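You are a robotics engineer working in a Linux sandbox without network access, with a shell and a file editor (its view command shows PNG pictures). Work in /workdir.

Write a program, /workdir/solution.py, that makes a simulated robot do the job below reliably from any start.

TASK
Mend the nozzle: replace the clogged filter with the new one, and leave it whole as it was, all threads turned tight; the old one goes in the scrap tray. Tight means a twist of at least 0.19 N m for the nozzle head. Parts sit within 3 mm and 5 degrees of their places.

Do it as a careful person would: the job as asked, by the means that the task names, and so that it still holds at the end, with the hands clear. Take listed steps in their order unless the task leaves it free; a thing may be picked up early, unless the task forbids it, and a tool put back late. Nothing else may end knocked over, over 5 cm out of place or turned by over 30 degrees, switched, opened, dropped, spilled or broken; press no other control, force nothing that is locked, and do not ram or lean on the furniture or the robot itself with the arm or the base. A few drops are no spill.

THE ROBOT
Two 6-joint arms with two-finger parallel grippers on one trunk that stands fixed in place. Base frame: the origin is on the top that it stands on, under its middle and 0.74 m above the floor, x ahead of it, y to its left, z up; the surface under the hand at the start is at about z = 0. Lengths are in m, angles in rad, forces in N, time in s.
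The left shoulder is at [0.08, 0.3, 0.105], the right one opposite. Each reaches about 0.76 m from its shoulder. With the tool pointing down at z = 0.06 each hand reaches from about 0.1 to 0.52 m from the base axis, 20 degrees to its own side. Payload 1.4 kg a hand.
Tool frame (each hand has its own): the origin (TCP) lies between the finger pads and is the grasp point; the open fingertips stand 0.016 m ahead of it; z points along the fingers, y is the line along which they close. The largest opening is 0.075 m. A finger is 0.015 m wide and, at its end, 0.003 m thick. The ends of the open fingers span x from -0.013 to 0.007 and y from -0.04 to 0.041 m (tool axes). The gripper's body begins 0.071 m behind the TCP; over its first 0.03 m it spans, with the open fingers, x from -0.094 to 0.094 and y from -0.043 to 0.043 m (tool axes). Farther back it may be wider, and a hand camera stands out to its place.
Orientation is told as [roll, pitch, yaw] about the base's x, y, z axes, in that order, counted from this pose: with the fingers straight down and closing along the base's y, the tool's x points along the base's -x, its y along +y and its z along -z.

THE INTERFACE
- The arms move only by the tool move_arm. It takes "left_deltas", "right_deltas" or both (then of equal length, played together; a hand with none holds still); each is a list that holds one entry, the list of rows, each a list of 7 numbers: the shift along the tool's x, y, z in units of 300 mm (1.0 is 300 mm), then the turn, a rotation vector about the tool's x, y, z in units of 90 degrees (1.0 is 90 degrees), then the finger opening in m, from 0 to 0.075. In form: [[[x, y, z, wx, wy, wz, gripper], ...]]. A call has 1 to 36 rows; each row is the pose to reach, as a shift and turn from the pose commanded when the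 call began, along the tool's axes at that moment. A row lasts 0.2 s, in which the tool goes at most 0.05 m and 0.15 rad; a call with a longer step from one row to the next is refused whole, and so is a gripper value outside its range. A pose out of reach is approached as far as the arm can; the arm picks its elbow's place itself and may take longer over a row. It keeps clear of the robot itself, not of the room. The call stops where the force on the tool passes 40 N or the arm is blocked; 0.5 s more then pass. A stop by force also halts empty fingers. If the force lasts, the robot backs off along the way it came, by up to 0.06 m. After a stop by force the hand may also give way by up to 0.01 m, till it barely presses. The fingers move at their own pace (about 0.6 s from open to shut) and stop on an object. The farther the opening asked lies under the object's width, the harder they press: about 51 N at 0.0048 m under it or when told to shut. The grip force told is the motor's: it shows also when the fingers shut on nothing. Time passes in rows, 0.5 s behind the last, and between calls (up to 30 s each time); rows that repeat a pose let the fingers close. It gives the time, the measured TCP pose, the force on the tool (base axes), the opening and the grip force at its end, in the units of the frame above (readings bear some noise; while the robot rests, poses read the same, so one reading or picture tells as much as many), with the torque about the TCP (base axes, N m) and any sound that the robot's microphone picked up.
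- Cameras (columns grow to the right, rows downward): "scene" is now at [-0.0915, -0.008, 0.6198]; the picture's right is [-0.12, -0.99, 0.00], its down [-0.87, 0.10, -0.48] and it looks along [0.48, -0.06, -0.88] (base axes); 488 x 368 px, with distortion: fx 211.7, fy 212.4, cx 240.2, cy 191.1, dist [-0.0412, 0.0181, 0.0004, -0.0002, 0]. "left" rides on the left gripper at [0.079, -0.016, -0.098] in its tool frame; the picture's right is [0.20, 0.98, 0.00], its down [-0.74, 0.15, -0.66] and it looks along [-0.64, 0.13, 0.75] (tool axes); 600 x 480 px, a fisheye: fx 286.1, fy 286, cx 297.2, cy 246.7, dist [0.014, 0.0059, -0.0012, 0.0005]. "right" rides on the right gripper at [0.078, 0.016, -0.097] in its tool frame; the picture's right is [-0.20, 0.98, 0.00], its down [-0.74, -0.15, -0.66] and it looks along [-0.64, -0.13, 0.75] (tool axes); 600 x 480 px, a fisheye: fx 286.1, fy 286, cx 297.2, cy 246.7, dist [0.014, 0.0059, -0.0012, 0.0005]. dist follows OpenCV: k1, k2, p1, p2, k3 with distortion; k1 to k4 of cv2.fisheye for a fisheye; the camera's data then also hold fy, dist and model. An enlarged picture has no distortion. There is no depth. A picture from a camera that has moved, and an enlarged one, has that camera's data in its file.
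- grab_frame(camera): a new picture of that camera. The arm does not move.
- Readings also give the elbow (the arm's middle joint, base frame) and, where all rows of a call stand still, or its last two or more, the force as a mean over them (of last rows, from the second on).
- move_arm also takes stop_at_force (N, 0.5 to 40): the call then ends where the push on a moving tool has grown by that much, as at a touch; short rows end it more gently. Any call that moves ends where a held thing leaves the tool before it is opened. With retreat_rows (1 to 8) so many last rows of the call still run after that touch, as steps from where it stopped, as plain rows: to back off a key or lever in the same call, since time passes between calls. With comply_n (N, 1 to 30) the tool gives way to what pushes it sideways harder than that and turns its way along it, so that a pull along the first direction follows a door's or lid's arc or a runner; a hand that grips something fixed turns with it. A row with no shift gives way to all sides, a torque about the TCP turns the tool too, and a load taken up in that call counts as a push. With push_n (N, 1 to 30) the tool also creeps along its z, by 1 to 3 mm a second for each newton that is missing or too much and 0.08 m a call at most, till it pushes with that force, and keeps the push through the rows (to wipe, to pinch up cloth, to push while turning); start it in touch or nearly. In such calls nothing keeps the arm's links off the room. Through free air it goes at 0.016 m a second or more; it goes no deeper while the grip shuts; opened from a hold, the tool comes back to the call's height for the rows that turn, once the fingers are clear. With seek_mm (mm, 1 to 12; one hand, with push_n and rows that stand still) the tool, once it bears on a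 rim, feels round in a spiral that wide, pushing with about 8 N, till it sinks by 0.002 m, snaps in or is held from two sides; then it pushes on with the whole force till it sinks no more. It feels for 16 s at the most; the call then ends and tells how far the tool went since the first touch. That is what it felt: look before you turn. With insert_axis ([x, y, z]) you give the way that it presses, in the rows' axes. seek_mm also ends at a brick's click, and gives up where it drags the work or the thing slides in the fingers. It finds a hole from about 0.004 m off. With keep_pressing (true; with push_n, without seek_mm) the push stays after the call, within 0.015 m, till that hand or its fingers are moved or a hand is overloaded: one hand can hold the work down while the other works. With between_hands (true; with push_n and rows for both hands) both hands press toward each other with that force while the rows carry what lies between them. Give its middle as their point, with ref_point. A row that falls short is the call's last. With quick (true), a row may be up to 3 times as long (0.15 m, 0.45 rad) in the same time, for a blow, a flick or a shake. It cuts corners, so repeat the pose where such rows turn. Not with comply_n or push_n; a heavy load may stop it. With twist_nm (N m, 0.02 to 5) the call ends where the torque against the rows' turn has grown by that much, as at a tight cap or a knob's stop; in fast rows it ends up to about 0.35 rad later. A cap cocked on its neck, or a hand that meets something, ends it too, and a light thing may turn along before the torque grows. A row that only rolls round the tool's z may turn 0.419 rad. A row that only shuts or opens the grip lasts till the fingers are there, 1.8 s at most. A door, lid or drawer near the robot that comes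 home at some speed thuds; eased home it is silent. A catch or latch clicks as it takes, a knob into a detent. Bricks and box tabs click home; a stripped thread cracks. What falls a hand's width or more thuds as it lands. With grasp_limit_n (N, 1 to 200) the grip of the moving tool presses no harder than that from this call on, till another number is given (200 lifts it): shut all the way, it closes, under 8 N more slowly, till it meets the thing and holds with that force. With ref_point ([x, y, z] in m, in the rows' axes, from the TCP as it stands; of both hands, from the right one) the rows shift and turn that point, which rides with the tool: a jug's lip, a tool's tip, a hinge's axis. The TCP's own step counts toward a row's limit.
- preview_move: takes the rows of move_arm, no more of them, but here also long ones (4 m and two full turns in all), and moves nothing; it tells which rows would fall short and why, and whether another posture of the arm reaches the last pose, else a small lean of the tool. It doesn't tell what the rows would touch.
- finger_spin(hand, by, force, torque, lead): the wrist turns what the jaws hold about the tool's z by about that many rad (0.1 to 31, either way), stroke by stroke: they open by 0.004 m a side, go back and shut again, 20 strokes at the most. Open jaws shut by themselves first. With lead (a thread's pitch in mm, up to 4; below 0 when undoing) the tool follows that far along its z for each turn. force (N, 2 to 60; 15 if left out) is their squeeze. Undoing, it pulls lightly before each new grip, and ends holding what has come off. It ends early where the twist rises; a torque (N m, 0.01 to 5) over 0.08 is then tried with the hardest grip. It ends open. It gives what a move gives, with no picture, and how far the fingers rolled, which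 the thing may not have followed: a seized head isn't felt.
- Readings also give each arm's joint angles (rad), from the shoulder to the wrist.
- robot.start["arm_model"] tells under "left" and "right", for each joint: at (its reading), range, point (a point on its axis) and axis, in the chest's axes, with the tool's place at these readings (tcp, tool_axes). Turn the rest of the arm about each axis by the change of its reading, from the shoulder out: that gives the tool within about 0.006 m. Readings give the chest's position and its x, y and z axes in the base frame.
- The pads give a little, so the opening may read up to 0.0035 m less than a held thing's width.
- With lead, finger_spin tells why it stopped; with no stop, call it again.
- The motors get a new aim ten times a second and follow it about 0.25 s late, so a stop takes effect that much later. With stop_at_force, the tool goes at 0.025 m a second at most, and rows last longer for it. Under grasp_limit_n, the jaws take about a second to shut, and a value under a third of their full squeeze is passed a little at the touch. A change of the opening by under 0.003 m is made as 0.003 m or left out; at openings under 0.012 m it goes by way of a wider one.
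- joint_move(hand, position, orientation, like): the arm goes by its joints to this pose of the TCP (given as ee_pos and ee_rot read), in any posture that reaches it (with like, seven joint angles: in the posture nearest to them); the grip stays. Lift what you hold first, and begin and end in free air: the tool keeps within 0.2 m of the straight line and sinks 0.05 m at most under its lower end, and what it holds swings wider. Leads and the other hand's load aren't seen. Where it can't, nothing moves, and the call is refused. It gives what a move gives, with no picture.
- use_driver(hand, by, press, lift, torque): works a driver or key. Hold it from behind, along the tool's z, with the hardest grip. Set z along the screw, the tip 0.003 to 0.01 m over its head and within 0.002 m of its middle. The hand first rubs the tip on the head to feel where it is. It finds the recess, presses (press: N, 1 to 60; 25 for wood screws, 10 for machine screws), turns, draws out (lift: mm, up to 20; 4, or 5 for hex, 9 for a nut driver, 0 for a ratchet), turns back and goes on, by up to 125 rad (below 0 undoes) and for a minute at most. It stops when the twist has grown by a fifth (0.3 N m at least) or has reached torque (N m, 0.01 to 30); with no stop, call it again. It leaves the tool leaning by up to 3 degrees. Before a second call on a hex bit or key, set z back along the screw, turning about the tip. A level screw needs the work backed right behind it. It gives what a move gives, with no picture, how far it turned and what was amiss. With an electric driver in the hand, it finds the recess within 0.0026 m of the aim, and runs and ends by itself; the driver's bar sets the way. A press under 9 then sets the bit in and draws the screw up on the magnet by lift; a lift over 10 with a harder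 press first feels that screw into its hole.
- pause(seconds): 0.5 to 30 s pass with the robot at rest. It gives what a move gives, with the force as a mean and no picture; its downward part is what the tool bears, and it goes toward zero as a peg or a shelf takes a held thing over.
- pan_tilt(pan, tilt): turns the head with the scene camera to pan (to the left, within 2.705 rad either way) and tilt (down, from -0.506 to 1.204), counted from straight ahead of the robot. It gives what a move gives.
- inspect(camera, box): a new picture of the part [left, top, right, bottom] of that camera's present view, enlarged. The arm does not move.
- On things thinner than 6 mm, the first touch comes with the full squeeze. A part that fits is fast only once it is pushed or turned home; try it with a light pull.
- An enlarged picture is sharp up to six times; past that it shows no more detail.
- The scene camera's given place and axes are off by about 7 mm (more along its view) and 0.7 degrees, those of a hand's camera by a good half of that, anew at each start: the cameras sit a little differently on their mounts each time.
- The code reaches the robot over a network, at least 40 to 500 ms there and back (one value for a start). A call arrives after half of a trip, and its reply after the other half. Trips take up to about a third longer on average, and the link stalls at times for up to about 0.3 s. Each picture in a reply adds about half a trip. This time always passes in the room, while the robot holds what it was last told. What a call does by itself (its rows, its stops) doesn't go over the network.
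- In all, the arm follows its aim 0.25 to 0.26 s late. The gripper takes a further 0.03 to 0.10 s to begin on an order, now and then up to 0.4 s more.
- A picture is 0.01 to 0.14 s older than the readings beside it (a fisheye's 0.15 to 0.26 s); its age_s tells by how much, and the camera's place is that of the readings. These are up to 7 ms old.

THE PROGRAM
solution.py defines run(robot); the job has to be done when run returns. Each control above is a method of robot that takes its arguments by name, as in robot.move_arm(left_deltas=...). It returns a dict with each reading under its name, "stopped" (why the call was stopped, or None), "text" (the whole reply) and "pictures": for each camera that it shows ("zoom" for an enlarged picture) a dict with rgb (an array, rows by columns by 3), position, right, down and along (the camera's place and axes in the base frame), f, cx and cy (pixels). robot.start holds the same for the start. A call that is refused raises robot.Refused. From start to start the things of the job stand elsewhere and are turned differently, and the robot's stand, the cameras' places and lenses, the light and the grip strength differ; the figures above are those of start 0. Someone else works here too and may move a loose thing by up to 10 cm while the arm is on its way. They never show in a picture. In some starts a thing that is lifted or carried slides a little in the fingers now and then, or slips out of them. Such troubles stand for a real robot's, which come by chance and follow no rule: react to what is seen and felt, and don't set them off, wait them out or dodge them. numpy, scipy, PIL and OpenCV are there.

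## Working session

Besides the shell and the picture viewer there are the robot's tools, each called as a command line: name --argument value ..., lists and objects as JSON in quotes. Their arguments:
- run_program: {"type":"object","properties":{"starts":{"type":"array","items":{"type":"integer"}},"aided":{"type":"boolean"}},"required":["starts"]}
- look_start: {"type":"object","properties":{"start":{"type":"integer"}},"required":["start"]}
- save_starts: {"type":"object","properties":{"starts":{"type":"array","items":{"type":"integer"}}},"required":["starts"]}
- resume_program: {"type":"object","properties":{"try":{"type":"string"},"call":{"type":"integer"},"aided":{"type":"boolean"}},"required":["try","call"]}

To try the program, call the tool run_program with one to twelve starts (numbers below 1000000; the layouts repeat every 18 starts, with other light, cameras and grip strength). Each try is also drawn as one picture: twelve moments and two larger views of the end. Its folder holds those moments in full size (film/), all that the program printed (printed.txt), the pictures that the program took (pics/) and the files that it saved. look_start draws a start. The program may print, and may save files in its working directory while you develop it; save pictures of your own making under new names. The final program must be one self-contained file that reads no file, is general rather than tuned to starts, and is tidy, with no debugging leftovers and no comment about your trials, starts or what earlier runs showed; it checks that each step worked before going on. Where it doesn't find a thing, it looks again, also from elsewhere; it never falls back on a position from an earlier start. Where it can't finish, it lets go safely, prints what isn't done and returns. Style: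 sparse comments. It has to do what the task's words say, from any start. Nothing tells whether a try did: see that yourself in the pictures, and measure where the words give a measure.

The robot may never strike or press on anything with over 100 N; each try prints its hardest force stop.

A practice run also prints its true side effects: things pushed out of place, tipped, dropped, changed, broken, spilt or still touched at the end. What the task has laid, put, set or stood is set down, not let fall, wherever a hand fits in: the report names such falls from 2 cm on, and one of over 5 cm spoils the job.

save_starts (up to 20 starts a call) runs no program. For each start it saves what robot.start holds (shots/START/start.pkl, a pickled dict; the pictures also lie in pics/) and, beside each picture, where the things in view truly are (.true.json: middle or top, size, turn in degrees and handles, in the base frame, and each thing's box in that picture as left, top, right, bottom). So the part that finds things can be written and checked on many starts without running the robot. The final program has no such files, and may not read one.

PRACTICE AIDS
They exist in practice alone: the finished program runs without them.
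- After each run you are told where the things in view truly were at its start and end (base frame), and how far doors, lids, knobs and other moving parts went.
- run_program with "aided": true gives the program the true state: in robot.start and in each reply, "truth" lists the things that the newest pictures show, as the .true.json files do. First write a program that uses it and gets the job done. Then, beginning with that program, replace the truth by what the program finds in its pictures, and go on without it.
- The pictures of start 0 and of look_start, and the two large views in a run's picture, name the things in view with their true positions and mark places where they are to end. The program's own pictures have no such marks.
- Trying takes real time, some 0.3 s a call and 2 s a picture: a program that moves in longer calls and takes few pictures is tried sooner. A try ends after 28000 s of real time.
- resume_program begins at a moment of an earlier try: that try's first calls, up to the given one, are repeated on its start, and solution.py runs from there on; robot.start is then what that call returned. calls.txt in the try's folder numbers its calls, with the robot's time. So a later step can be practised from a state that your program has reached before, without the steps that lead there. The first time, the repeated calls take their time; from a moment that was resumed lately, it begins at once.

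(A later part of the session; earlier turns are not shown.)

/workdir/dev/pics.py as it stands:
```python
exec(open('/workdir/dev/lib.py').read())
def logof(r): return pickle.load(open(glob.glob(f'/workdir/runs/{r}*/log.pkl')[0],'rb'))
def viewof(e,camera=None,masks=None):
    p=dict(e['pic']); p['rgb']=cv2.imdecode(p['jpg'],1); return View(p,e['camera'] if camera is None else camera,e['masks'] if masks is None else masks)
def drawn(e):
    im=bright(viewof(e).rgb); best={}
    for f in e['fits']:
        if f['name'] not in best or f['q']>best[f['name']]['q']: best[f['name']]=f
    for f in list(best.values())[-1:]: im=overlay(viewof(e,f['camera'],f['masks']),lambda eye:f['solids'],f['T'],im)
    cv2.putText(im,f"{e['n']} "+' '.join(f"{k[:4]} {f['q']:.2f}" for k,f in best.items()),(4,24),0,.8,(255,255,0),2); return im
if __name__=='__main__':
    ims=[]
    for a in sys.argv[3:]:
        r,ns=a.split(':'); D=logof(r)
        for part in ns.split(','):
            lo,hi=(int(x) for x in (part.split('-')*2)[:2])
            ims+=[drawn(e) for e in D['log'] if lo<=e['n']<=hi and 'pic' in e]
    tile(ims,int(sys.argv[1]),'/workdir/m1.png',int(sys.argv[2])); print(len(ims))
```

```bash
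cd /workdir; python dev/pics.py 5 300 022_start21:245,251,253,265,267 022_start28:416,428,419 022_start20:232,765,792 022_start18:53-97 ; python dev/show.py 022_start18 48 97 'heater band' | grep -v "survey\| open<"| cut -c1-150
```

```text
38
48 l travel<carry [313 140 182] e [-1.0 -0.0 6.0] [-19 -17 0] F [-1 0 -1] w 0.0  stopped in row 2 (left hand): the held thing left the tool; the comma
51 l travel<overlook [311 111 191] e [0.9 -2.1 3.0] [-9 -3 -1] F [-2 1 -1] w 20.1  
53 see_nozzle<see nozzle 0.77 [310.8 112.6 0.1] up[2 3] yaw0 | [331 118 135] y-125.0 t45
54 see<find_at_nozzle band_m 0.25 [309.5 109.8 61.5] up[-33 540] yaw1 | [331 118 135] y-125.0 t45
55 l travel<rest [198 444 169] e [0.2 1.3 1.1] [9 2 7] F [3 3 2] w 75.1  
69 l travel<overlook [266 -23 190] e [-3.1 -1.4 2.0] [-9 6 -7] F [-3 6 -4] w 75.1  
70 see<look_closer band_m 0.57 [279.1 -46.2 28.6] up[-5 972] yaw-90 | [331 118 135] y-125.0 t45
71 l travel<overlook [269 -24 188] e [0.9 -1.1 0.4] [-5 -1 2] F [2 -4 1] w 75.1  
72 see<look_closer band_m 0.80 [276.2 -7.0 31.3] up[12 -1000] yaw-82 | [331 118 135] y-125.0 t45
73 l travel<approach [309 114 175] e [-0.7 0.3 1.0] [4 -2 2] F [-1 0 0] w 75.1  
75 see_nozzle<see nozzle 0.76 [311.3 114.8 -0.4] up[3 -2] yaw0 | [331 118 135] y-125.0 t45
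76 see<confirm head_m 0.57 [311.4 114.7 73.9] up[2 -2] yaw-34 | [331 118 135] y-125.0 t45
77 l settle<approach [312 115 174] e [1.2 -0.4 -0.4] [-3 0 2] F [-3 2 0] w 68.0  
78 l approach<take [312 114 139] e [1.5 -1.0 31.7] [-32 -62 5] F [1 -3 20] w 67.7  
79 see_nozzle<see nozzle 0.80 [310.9 113.8 -2.1] up[6 -1] yaw0 | [331 119 134] y-126.0 t46
80 see<confirm head_m 0.58 [311.1 114.0 72.4] up[7 -1] yaw-34 | [331 119 134] y-126.0 t46
81 l settle<approach [312 114 138] e [1.2 0.1 37.2] [-33 -67 4] F [1 -4 23] w 67.7  
82 l settle<approach [309 116 142] e [-1.3 2.0 41.2] [-32 -75 7] F [-1 -1 3] w 68.0  stopped in row 3 (left hand): the force on the tool passed its li
83 l withdraw [312 114 160] e [2.2 -1.8 -10.5] [4 7 -0] F [-4 2 -2] w 68.0  
84 l travel<approach [313 114 162] e [1.9 -0.4 -12.2] [7 20 -6] F [-0 -1 -2] w 68.0  
85 see_nozzle<see nozzle 0.72 [311.4 114.7 0.3] up[2 1] yaw1 | [330 119 134] y-123.0 t45
86 see<confirm head_m 0.53 [311.4 114.8 74.6] up[3 1] yaw-34 | [330 119 134] y-123.0 t45
87 l settle<approach [313 114 165] e [1.9 -1.4 -10.3] [8 14 -3] F [1 -1 -0] w 68.0  
88 l settle<approach [312 116 173] e [1.0 0.4 -1.9] [3 4 -1] F [1 -1 -2] w 68.0  
89 l approach<take [313 114 139] e [2.6 -1.1 31.4] [-35 -53 4] F [3 -4 22] w 67.7  
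90 see_nozzle<see nozzle 0.78 [311.5 114.4 -2.1] up[5 -1] yaw0 | [331 118 134] y-125.0 t45
91 see<confirm head_m 0.56 [311.4 114.6 73.0] up[6 -1] yaw-34 | [331 118 134] y-125.0 t45
92 l settle<approach [312 114 137] e [0.8 -1.3 37.0] [-40 -60 2] F [1 -2 25] w 67.7  
93 l settle<approach [309 116 142] e [-2.1 1.6 41.1] [-30 -64 14] F [3 -3 6] w 68.0  stopped in row 3 (left hand): the force on the tool passed its li
94 l withdraw [312 114 160] e [3.3 -2.1 -10.2] [3 4 -5] F [-5 3 -2] w 68.0  
95 l travel<approach [313 114 162] e [2.0 -0.6 -12.0] [8 25 -4] F [2 -1 -0] w 68.0  
96 see_nozzle<see nozzle 0.72 [311.1 114.5 0.5] up[2 1] yaw0 | [330 119 134] y-123.0 t45
97 see<confirm head_m 0.46 [311.2 114.7 74.7] up[2 1] yaw-34 | [330 119 134] y-123.0 t45
```

View /workdir/m1.png

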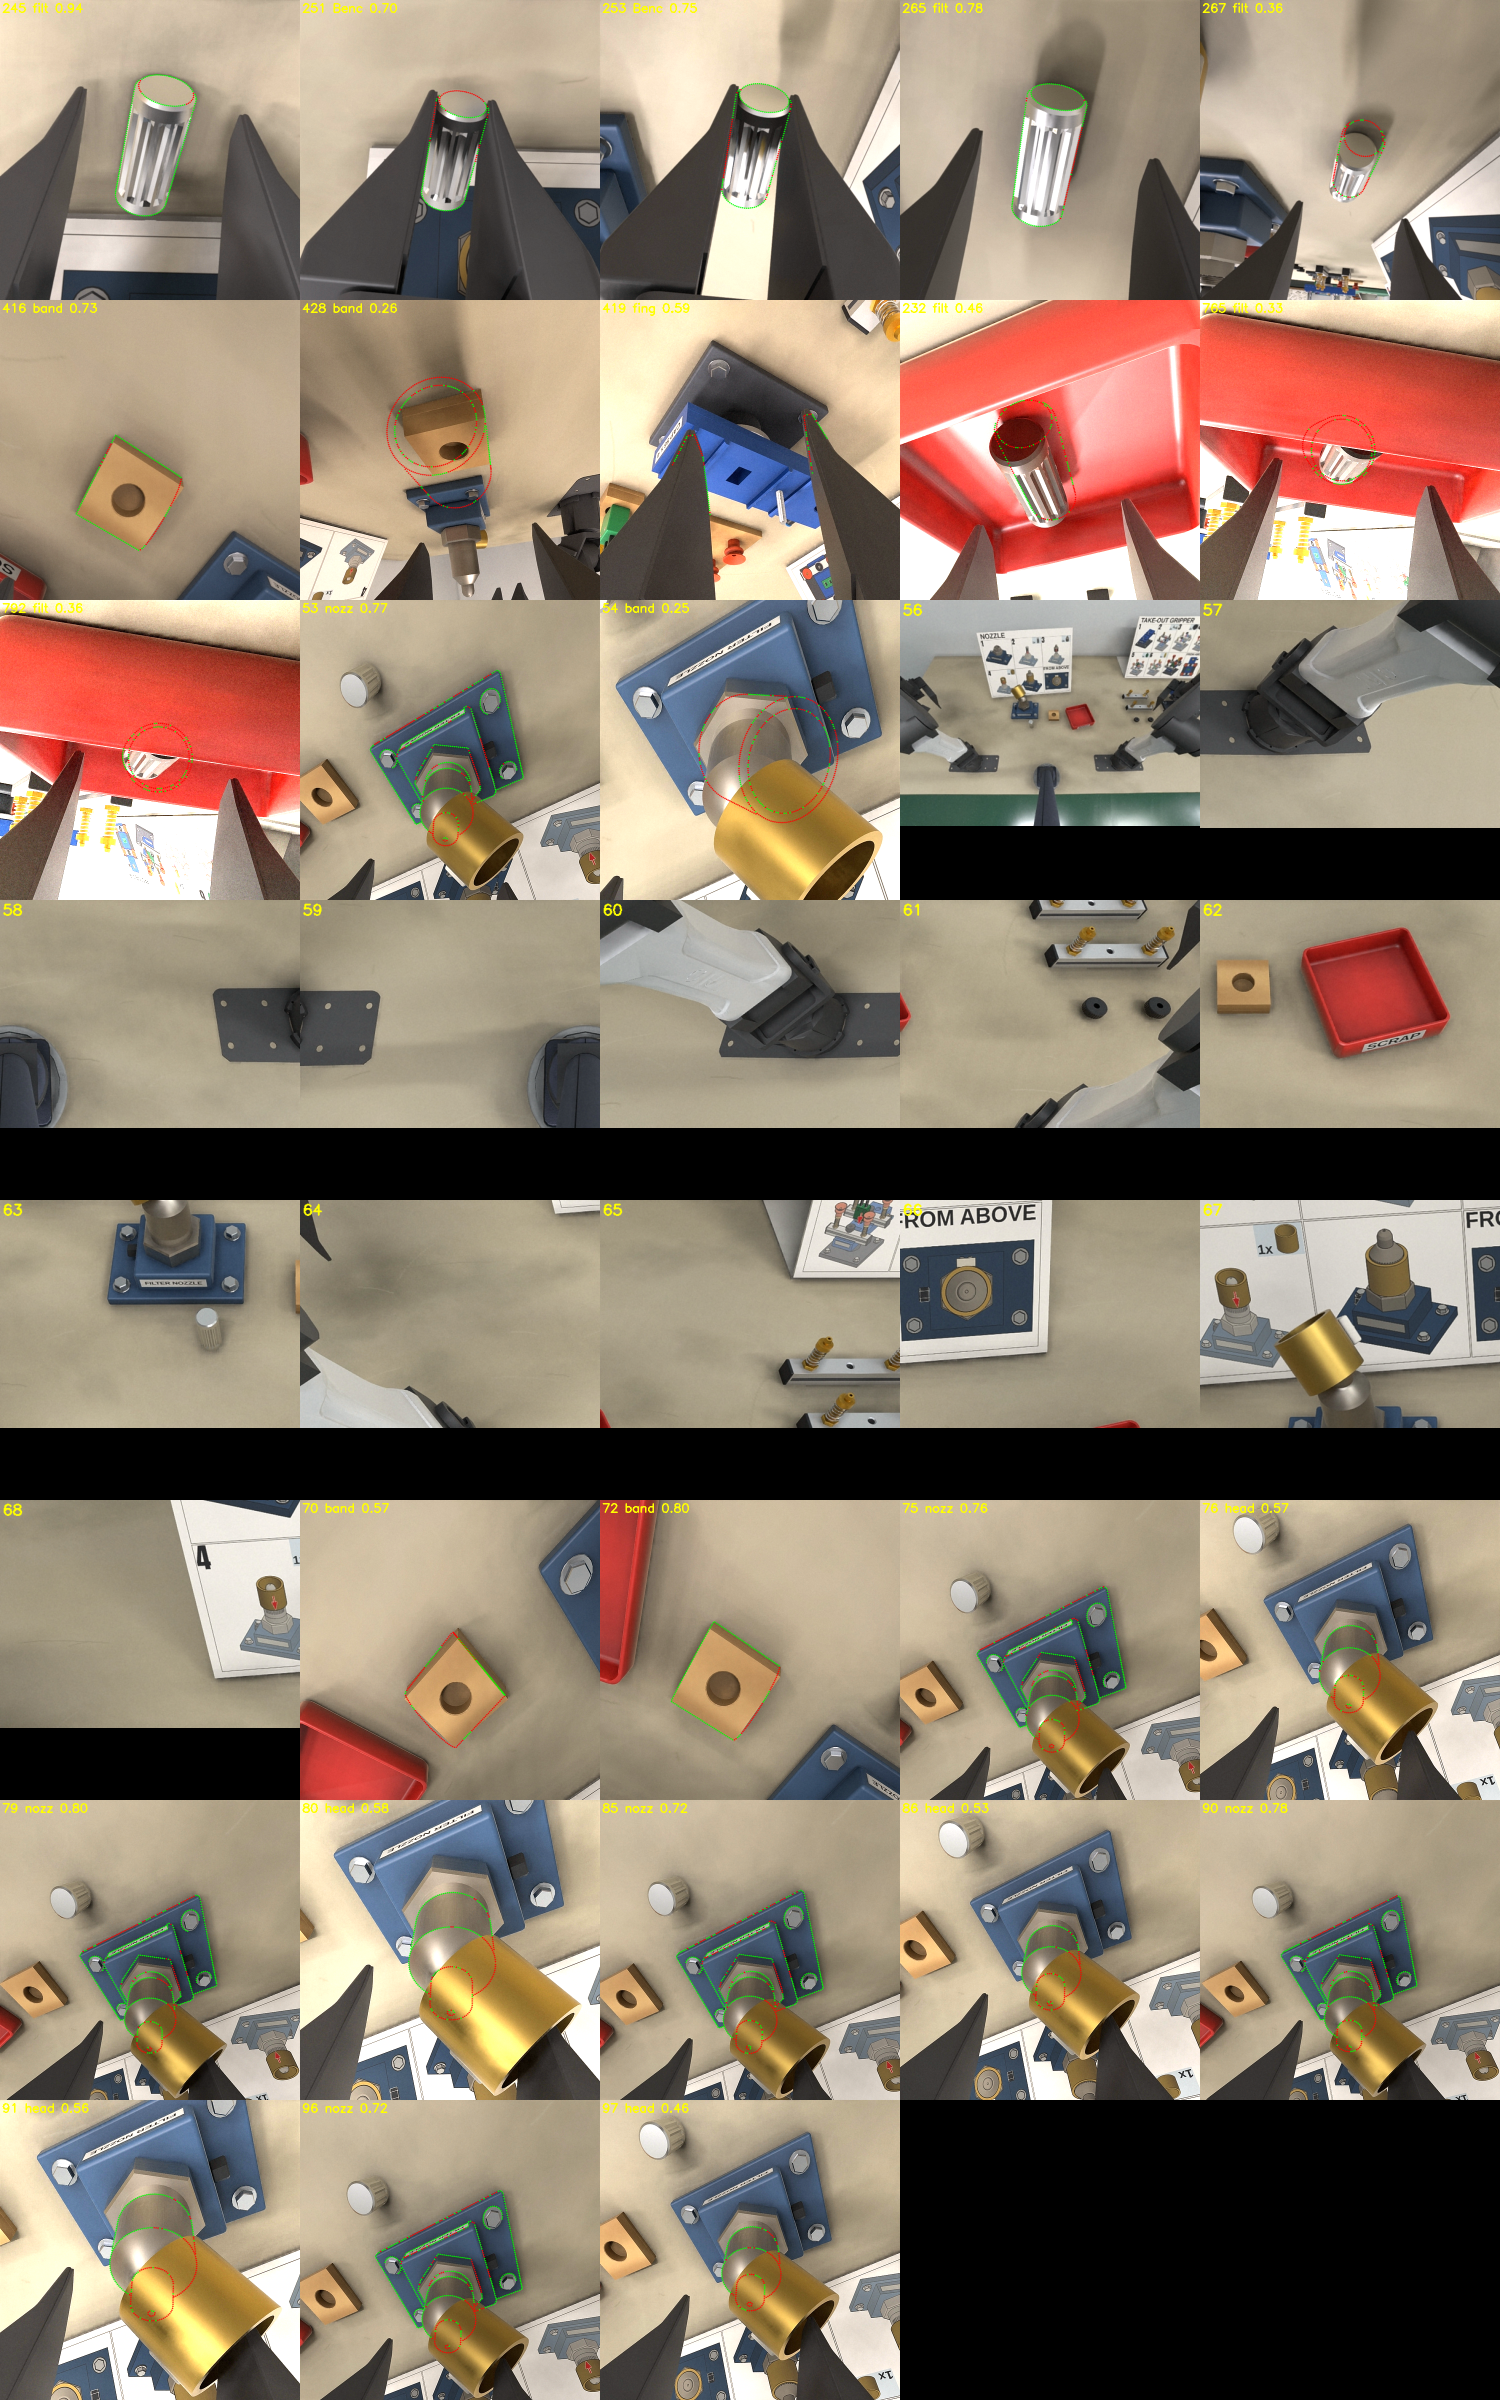

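```bash
cd /workdir && wc -l src/* && cat build.sh && cat dev/ed.py
```

```text
  100 src/a_geometry.py
   87 src/b_models.py
  140 src/c_vision.py
  215 src/d_arm.py
  244 src/e_bench.py
  186 src/f_finder.py
  183 src/g_handler.py
  200 src/h_job.py
 1355 total
#!/bin/bash
# build.sh [dev files...] : solution.py = src pieces + optional dev tails
cd /workdir; cat src/[a-z]_*.py "$@" > solution.py; python -m py_compile solution.py && wc -l solution.py
def sub(f,a,b,n=1):
    f='/workdir/src/'+[x for x in __import__('os').listdir('/workdir/src') if x.startswith(f)][0]
    s=open(f).read(); assert s.count(a)>=1,(f,a); open(f,'w').write(s.replace(a,b) if n==0 else s.replace(a,b,n))
def between(f,a,b,new):
    f='/workdir/src/'+[x for x in __import__('os').listdir('/workdir/src') if x.startswith(f)][0]
    s=open(f).read(); i=s.index(a); j=s.index(b,i) if b else len(s); open(f,'w').write(s[:i]+new+s[j:])
```

```bash
cd /workdir && cat src/a_* src/b_* src/c_*
```

```text
"""Replace the clogged filter of the nozzle and put the nozzle together again."""
import cv2
import numpy as np
from numpy.linalg import inv, norm
from scipy.optimize import least_squares
from scipy.spatial import ConvexHull, KDTree

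UP = np.array([0., 0., 1.])
AROUND = np.arange(-15, 16) * .2


def pose(place=(0, 0, 0), turn=(0, 0, 0)):
    T = np.eye(4)
    T[:3, :3] = cv2.Rodrigues(np.array(turn, float))[0]
    T[:3, 3] = place
    return T


def rotvec(R):
    return cv2.Rodrigues(np.array(R, float))[0][:, 0]


def apply(T, points):
    return np.asarray(points, float) @ T[:3, :3].T + T[:3, 3]


def gap(A, B):
    """Shift and turn from pose A to pose B, along the base's axes."""
    return np.r_[B[:3, 3] - A[:3, 3], rotvec(B[:3, :3] @ A[:3, :3].T)]


def moved(T, shift, turn=(0, 0, 0)):
    S = pose(turn=turn) @ T
    S[:3, 3] = T[:3, 3] + shift
    return S


def spun(T, angle):
    return T @ pose(turn=angle * UP)


def swung(point, turn):
    """The motion that turns about a point."""
    return pose(point, turn) @ pose(-np.asarray(point))


def wrap(angle):
    return (angle + np.pi) % (2 * np.pi) - np.pi


def heading(vector):
    return np.arctan2(vector[1], vector[0])


def toward(angle):
    return np.array([np.cos(angle), np.sin(angle), 0])


def tilt(T):
    return np.arccos(np.clip(T[2, 2], -1, 1))


def levelled(T, height=0.):
    return pose((*T[:2, 3], height), heading(T[:3, 0]) * UP)


def grid(span, step):
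    line = np.arange(-int(span / step), int(span / step) + 1) * step
    return box(line, line, (0,))


def ring(radius, z, x=0., y=0., n=64):
    a = np.arange(n) * 2 * np.pi / n
    return np.c_[x + radius * np.cos(a), y + radius * np.sin(a), np.full(n, z)]


def box(xs, ys, zs):
    return np.array([(x, y, z) for x in xs for y in ys for z in zs], float)


def hull(profile, **options):
    return np.vstack([ring(radius, z, **options) for radius, z in profile])


def bevelled(x, y, foot, top, bevel):
    return np.vstack([box((a - x, x - a), (b - y, y - b), (foot + c, top - c))
                      for a, b, c in bevel * (1 - np.eye(3))])


def shell(solids, step):
    """Points all over the faces of convex solids."""
    points = []
    for corners in solids:
        if np.ptp(corners, axis=0).all():
            planes = ConvexHull(corners).equations
            cells = box(*(np.linspace(a, b, int((b - a) / step) + 2) for a, b in zip(corners.min(0), corners.max(0))))
            depths = cells @ planes[:, :3].T + planes[:, 3]
            depth, normal = depths.max(1), planes[depths.argmax(1), :3]
            points.append((cells - depth[:, None] * normal)[abs(depth) < step / 2])
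    return np.vstack(points)


# A model lists convex solids from back to front, as seen from the eye; one without a colour only hides others.
PLAIN, BLUE, GOLD, RED, DARK, LIGHT = np.array([(0, 0, 0), (-1, 0, 1), (1, 0, -1), (.5, -1, -1), (-1, -1, -1), (1, 1, 2)], float)


def end_face(eye, height, *circles):
    """Circles on whichever end of a round part shows."""
    return [(ring(radius, height * (eye[2] > 0)), colour) for radius, colour in circles if not 0 < eye[2] < height]


def band_model(eye):
    return [(hull([(.0245, 0), (.0245, .0443)]), GOLD)] + end_face(eye, .0443, (.0245, GOLD), (.0204, DARK))


def terminal_model(eye):
    band = [(band_model(eye)[0][0], None)]
    terminal = [(bevelled(.0045, .009, .012, .0337, .001) + (.0275, 0, 0), LIGHT)]
    return band + terminal if eye[0] > .025 else terminal + band


def head_model(eye):
    solids = [(hull([(.02, 0), (.02, .0339)]), PLAIN), (hull([(.02, .0339), (.009, .0469)]), PLAIN),
              (hull([(.009, .0469), (.0086, .0605), (.0034, .0654)]), PLAIN)]
    if eye[2] > .034:
        return solids + [(ring(.0014, .0654), DARK)] * bool(eye[2] > .1)
    return solids[::-1] + end_face(eye, .034, (.02, PLAIN), (.0165, DARK))


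def filter_model(colour):
    body = hull([(.0089, 0), (.01, .0011), (.01, .0489), (.0089, .05)])
    return lambda eye: [(body, colour)] + end_face(eye, .05, (.0089, colour))


def tray_model(eye):
    corners = [hull([(.0065, .0005), (.0065, .0295)], x=x, y=y, n=16) for x in (-.0485, .0485) for y in (-.0485, .0485)]
    return [(np.vstack(corners), RED)]


def fixture_model(eye):
    solids = [(bevelled(.0448, .065, 0, .012, .0011), BLUE)]
    for x in (-.0302, .0302):
        for y in (-.05235, .05235):
            solids += [(hull([(.0084, .012), (.0084, .0133)], x=x, y=y, n=32), PLAIN),
                       (hull([(.007, .0136), (.0065, .019)], x=x, y=y, n=12), None)]
    solids += [(box((-.01, .01), (.03, .047), (.017, .036)), None), (bevelled(.0361, .0361, .01, .0408, .003), BLUE)]
    if eye[0] < -.05:
        solids += [(box((-.0367,), (-.0314, .0314), (.02, .0345)), PLAIN)]
    return solids + [(hull([(.0291, .041), (.0291, .0605)], n=6), PLAIN)]


MOUTH = .083  # height of the filter's bore
BORE = hull([(.0108, .05), (.0108, MOUTH)])


def nozzle_model(count):
    """The fixture with the first so many of filter, head and band on it."""
    collar = [(hull([(.02, .062), (.02, .074)]), PLAIN)]
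    boss = [(hull([(.016, .074), (.016, .081), (.0135, MOUTH)]), PLAIN), (ring(.011, MOUTH), PLAIN)]
    head, band = ([(corners + seat * UP, colour) for corners, colour in model(UP)]
                  for model, seat in ((head_model, .074), (band_model, .062)))
    top = [collar + boss, collar + boss + [(hull([(.0105, MOUTH), (.0105, .104)]), None)], collar + head, band + head[2:]]
    return lambda eye: fixture_model(eye) + top[count]


def solids_of(model):
    return [corners for corners, _ in model(UP)]


def jaws(opening, sections):
    """Both fingers in the tool frame, from sections of (z, span in x, span outward from the pad)."""
    return [np.vstack([box(xs, side * (opening / 2 + np.array(ys)), (z,)) for z, xs, ys in sections])
            for side in (-1, 1)]


def fingertip_model(opening):
    tips = jaws(opening, [(.016, (-.0046, .0062), (0, .0028)), (-.003, (-.02155, .0063), (0, .00615))])
    roots = jaws(opening, [(-.002, (-.0215, .0073), (0, .007)), (-.023, (-.042, .008), (0, .018))])
    return lambda eye: [(tips[0], DARK), (roots[0], None), (tips[1], DARK), (roots[1], None)]


FINGER = [(.0165, (-.005, .007), (0, .0035)), (-.003, (-.023, .007), (0, .007)),
          (-.045, (-.065, .01), (0, .033)), (-.07, (-.065, .01), (0, .033))]
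FINGER_POINTS = shell([jaws(0, FINGER[i:i + 2])[1] for i in range(3)], .005)
WRIST_POINTS = shell([box((-.097, .097), (-.045, .045), (-.068, -.12)), hull([(.06, -.1), (.06, -.27)], x=-.045)], .014)
MAST_POINTS = shell([hull([(.05, 0), (.05, .03)]), hull([(.03, 0), (.03, .4)])], .008)
SHOULDER_POINTS = shell([box((-.04, .04), (-.105, .105), (0, .022)), hull([(.07, 0), (.075, .1), (.06, .15), (.02, .175)])], .008)


class View:
    """A picture without distortion, with the camera's pose, in which the outlines of models are found."""

    def __init__(self, picture, camera=None, masks=()):
        self.rgb = picture['rgb']
        self.size = np.array(self.rgb.shape[1::-1])
        self.camera = camera_pose(picture) if camera is None else camera
        self.f, self.centre = picture['f'], np.array([picture['cx'], picture['cy']])
        self.masks = list(masks)
        self.image = cv2.GaussianBlur(self.rgb.astype(np.float32), (0, 0), .9)

    def pixels(self, points):
        local = (points - self.camera[:3, 3]) @ self.camera[:3, :3]
        return self.f * local[..., :2] / np.maximum(local[..., 2:], 1e-3) + self.centre

    def inside(self, uv, border=4):
        return ((uv > border) & (uv < self.size - 1 - border)).all(-1)

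    def paint(self, canvas, points, value):
        corners = np.clip(self.pixels(points), -3000, 3000) * 16
        cv2.fillConvexPoly(canvas, cv2.convexHull(corners.round().astype(np.int32)), value, shift=4)

    def cover(self, solids):
        """The pixels that these solids take up."""
        canvas = np.zeros(self.rgb.shape[:2], np.uint8)
        for corners in solids:
            self.paint(canvas, corners, 1)
        return canvas > 0

    def outline(self, model, T, step=4.):
        """Visible outline points of a model, their normals in the picture and the change of colour there."""
        model = model(apply(inv(T), self.camera[:3, 3]))
        order = np.zeros(self.rgb.shape[:2], np.uint8)
        found = []
        for k, (corners, _) in enumerate(model, 1):
            uv = self.pixels(apply(T, corners))
            i = cv2.convexHull(uv.astype(np.float32), returnPoints=False)[:, 0]
            i = np.r_[i, i[0]]
            sides = np.diff(uv[i], axis=0)
            lengths = norm(sides, axis=1)
            run = np.r_[0, np.cumsum(lengths)]
            at = np.arange(step / 2, min(run[-1], 6000), step)
            j = np.searchsorted(run, at) - 1
            part = ((at - run[j]) / lengths[j])[:, None]
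            points = corners[i[j]] * (1 - part) + corners[i[j + 1]] * part
            found.append(np.c_[points, sides[j, ::-1] * [1, -1] / lengths[j, None], np.full(len(j), k)])
            self.paint(order, apply(T, corners), k)
        for corners in self.masks:
            self.paint(order, corners, len(model) + 1)
        found = np.vstack(found)
        uv = self.pixels(apply(T, found[:, :3]))
        found, uv = found[self.inside(uv)], uv[self.inside(uv)]
        points, normals, solid = found[:, :3], found[:, 3:5], found[:, 5].astype(int)
        inner, outer = (order[tuple((uv + side * normals).round().astype(int).T[::-1])] for side in (-2, 2))
        colours = [None] + [colour for _, colour in model] + [None]
        drawn = np.array([colour is not None for colour in colours])
        colours = np.array([PLAIN if colour is None else colour for colour in colours])
        seen = drawn[solid] & (inner <= solid) & (outer < solid)
        change = colours[outer] - colours[solid]
        change /= np.maximum(norm(change, axis=1, keepdims=True), 1e-6)
        return points[seen], normals[seen], change[seen]

    def edges(self, uv, normals, change, reach):
        """Distance along each normal to the likeliest edge, and that edge's strength."""
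        t = np.arange(-reach - 1, reach + 1.1, .5)
        profile = 0
        for side in (-1.5, 0, 1.5):
            line = (uv + side * normals[:, ::-1] * [1, -1])[:, None] + t[:, None] * normals[:, None]
            profile += cv2.remap(self.image, line.astype(np.float32), None, cv2.INTER_LINEAR,
                                 borderMode=cv2.BORDER_REPLICATE) / 3
        slope = (profile[:, 2:] - profile[:, :-2]) / (profile.mean((1, 2), keepdims=True) + 15)
        g = np.where(change.any(1)[:, None], 1.4 * (slope * change[:, None]).sum(2), norm(slope, axis=2) / 1.7)
        peak = (g[:, 1:-1] >= g[:, :-2]) & (g[:, 1:-1] > g[:, 2:])
        worth = np.sqrt(np.maximum(g[:, 1:-1], 0)) * np.exp(-(t[2:-2] / reach) ** 2) * peak
        i, j = np.arange(len(uv)), worth.argmax(1) + 1
        a, b, c = g[i, j - 1], g[i, j], g[i, j + 1]
        fine = np.clip(.25 * (a - c) / np.minimum(a - 2 * b + c, -1e-9), -.5, .5)
        return t[j + 1] + fine, np.where(worth.max(1) > 0, b, 0)

    def fit(self, model, T, shift, turn, reach):
        """Pose that lays the outline on the picture's edges, and the share of the outline that agrees.

        shift and turn tell how far the given pose may be off along its own axes, reach how far in pixels."""
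        start, x = T, np.zeros(6)
        firmness = np.r_[np.broadcast_to(shift, 3), np.broadcast_to(turn, 3)] ** -2.
        for reach in [r for r in (18, 13, 9, 6, 4, 3, 2, 2) if r <= reach]:
            points, normals, change = self.outline(model, T)
            if len(points) < 15:
                return T, 0.
            uv = self.pixels(apply(T, points))
            offset, strength = self.edges(uv, normals, change, reach)
            goal = (uv * normals).sum(1) + offset

            def miss(x):
                return (self.pixels(apply(start @ pose(x[:3], x[3:]), points)) * normals).sum(1) - goal

            for softness in (2, 3, 4, 4):
                r = miss(x)
                J = np.array([(miss(x + 1e-5 * e) - r) / 1e-5 for e in np.eye(6)]).T
                w = np.clip(strength / .03, 0, 1) ** 2 / (1 + (r / max(reach / softness, .8)) ** 2) ** 2 / 4
                x = x - np.linalg.solve(J.T @ (J * w[:, None]) + np.diag(firmness), J.T @ (w * r) + firmness * x)
            T = start @ pose(x[:3], x[3:])
        return T, float(np.sum((abs(miss(x)) < 1.2) & (strength > .012)) / max(len(points), 30))

    def slopes(self, blur):
        image = cv2.GaussianBlur(self.image, (0, 0), blur)
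        level = cv2.GaussianBlur(image.mean(2), (0, 0), 3 * blur)[..., None] + 15
        return [cv2.Sobel(image, cv2.CV_32F, i, 1 - i) / 8 * blur / level for i in (1, 0)]

    def match(self, model, T, shifts, slopes):
        """For each shift of the model, how much of its outline runs along edges."""
        points, normals, change = self.outline(model, T, 5.)
        if len(points) < 12:
            return np.zeros(len(shifts))
        uv = self.pixels(apply(T, points) + shifts[:, None]).astype(np.float32)
        gx, gy = (cv2.remap(slope, uv, None, cv2.INTER_LINEAR) for slope in slopes)
        nx, ny = normals.T[:, :, None].astype(np.float32)
        across, along = gx * nx + gy * ny, gx * ny - gy * nx
        g = np.where(change.any(1), 1.4 * (across * change).sum(2), (norm(across, axis=2) - norm(along, axis=2)) / 1.7)
        return (g / (abs(g) + .02)).sum(1) / max(len(points), 25)

    def locate(self, model, guesses, span, shift, turn, blur=4., tries=4, axes=np.eye(3)):
        """Slide the model from each guess in the plane of two axes, and fit the likeliest; best first."""
        scale = norm(guesses[0][:3, 3] - self.camera[:3, 3]) / self.f
        shifts, slopes = grid(span, max(blur * scale, span / 25)) @ axes.T, self.slopes(blur)
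        scores = np.array([self.match(model, T, shifts, slopes) for T in guesses])
        starts = [moved(guesses[i], shifts[scores[i].argmax()]) for i in np.argsort(-scores.max(1))[:tries]]
        fits = [self.fit(model, T, shift, turn, reach * blur) for T in starts for reach in (1.5, 4.5)]
        return sorted(fits, key=lambda fit: -fit[1])


def share(mask, region):
    return mask[region].sum() / (region.sum() + 1)


def camera_pose(picture):
    axes = np.c_[picture['right'], picture['down'], picture['along']]
    return pose(picture['position'], rotvec(axes))
```

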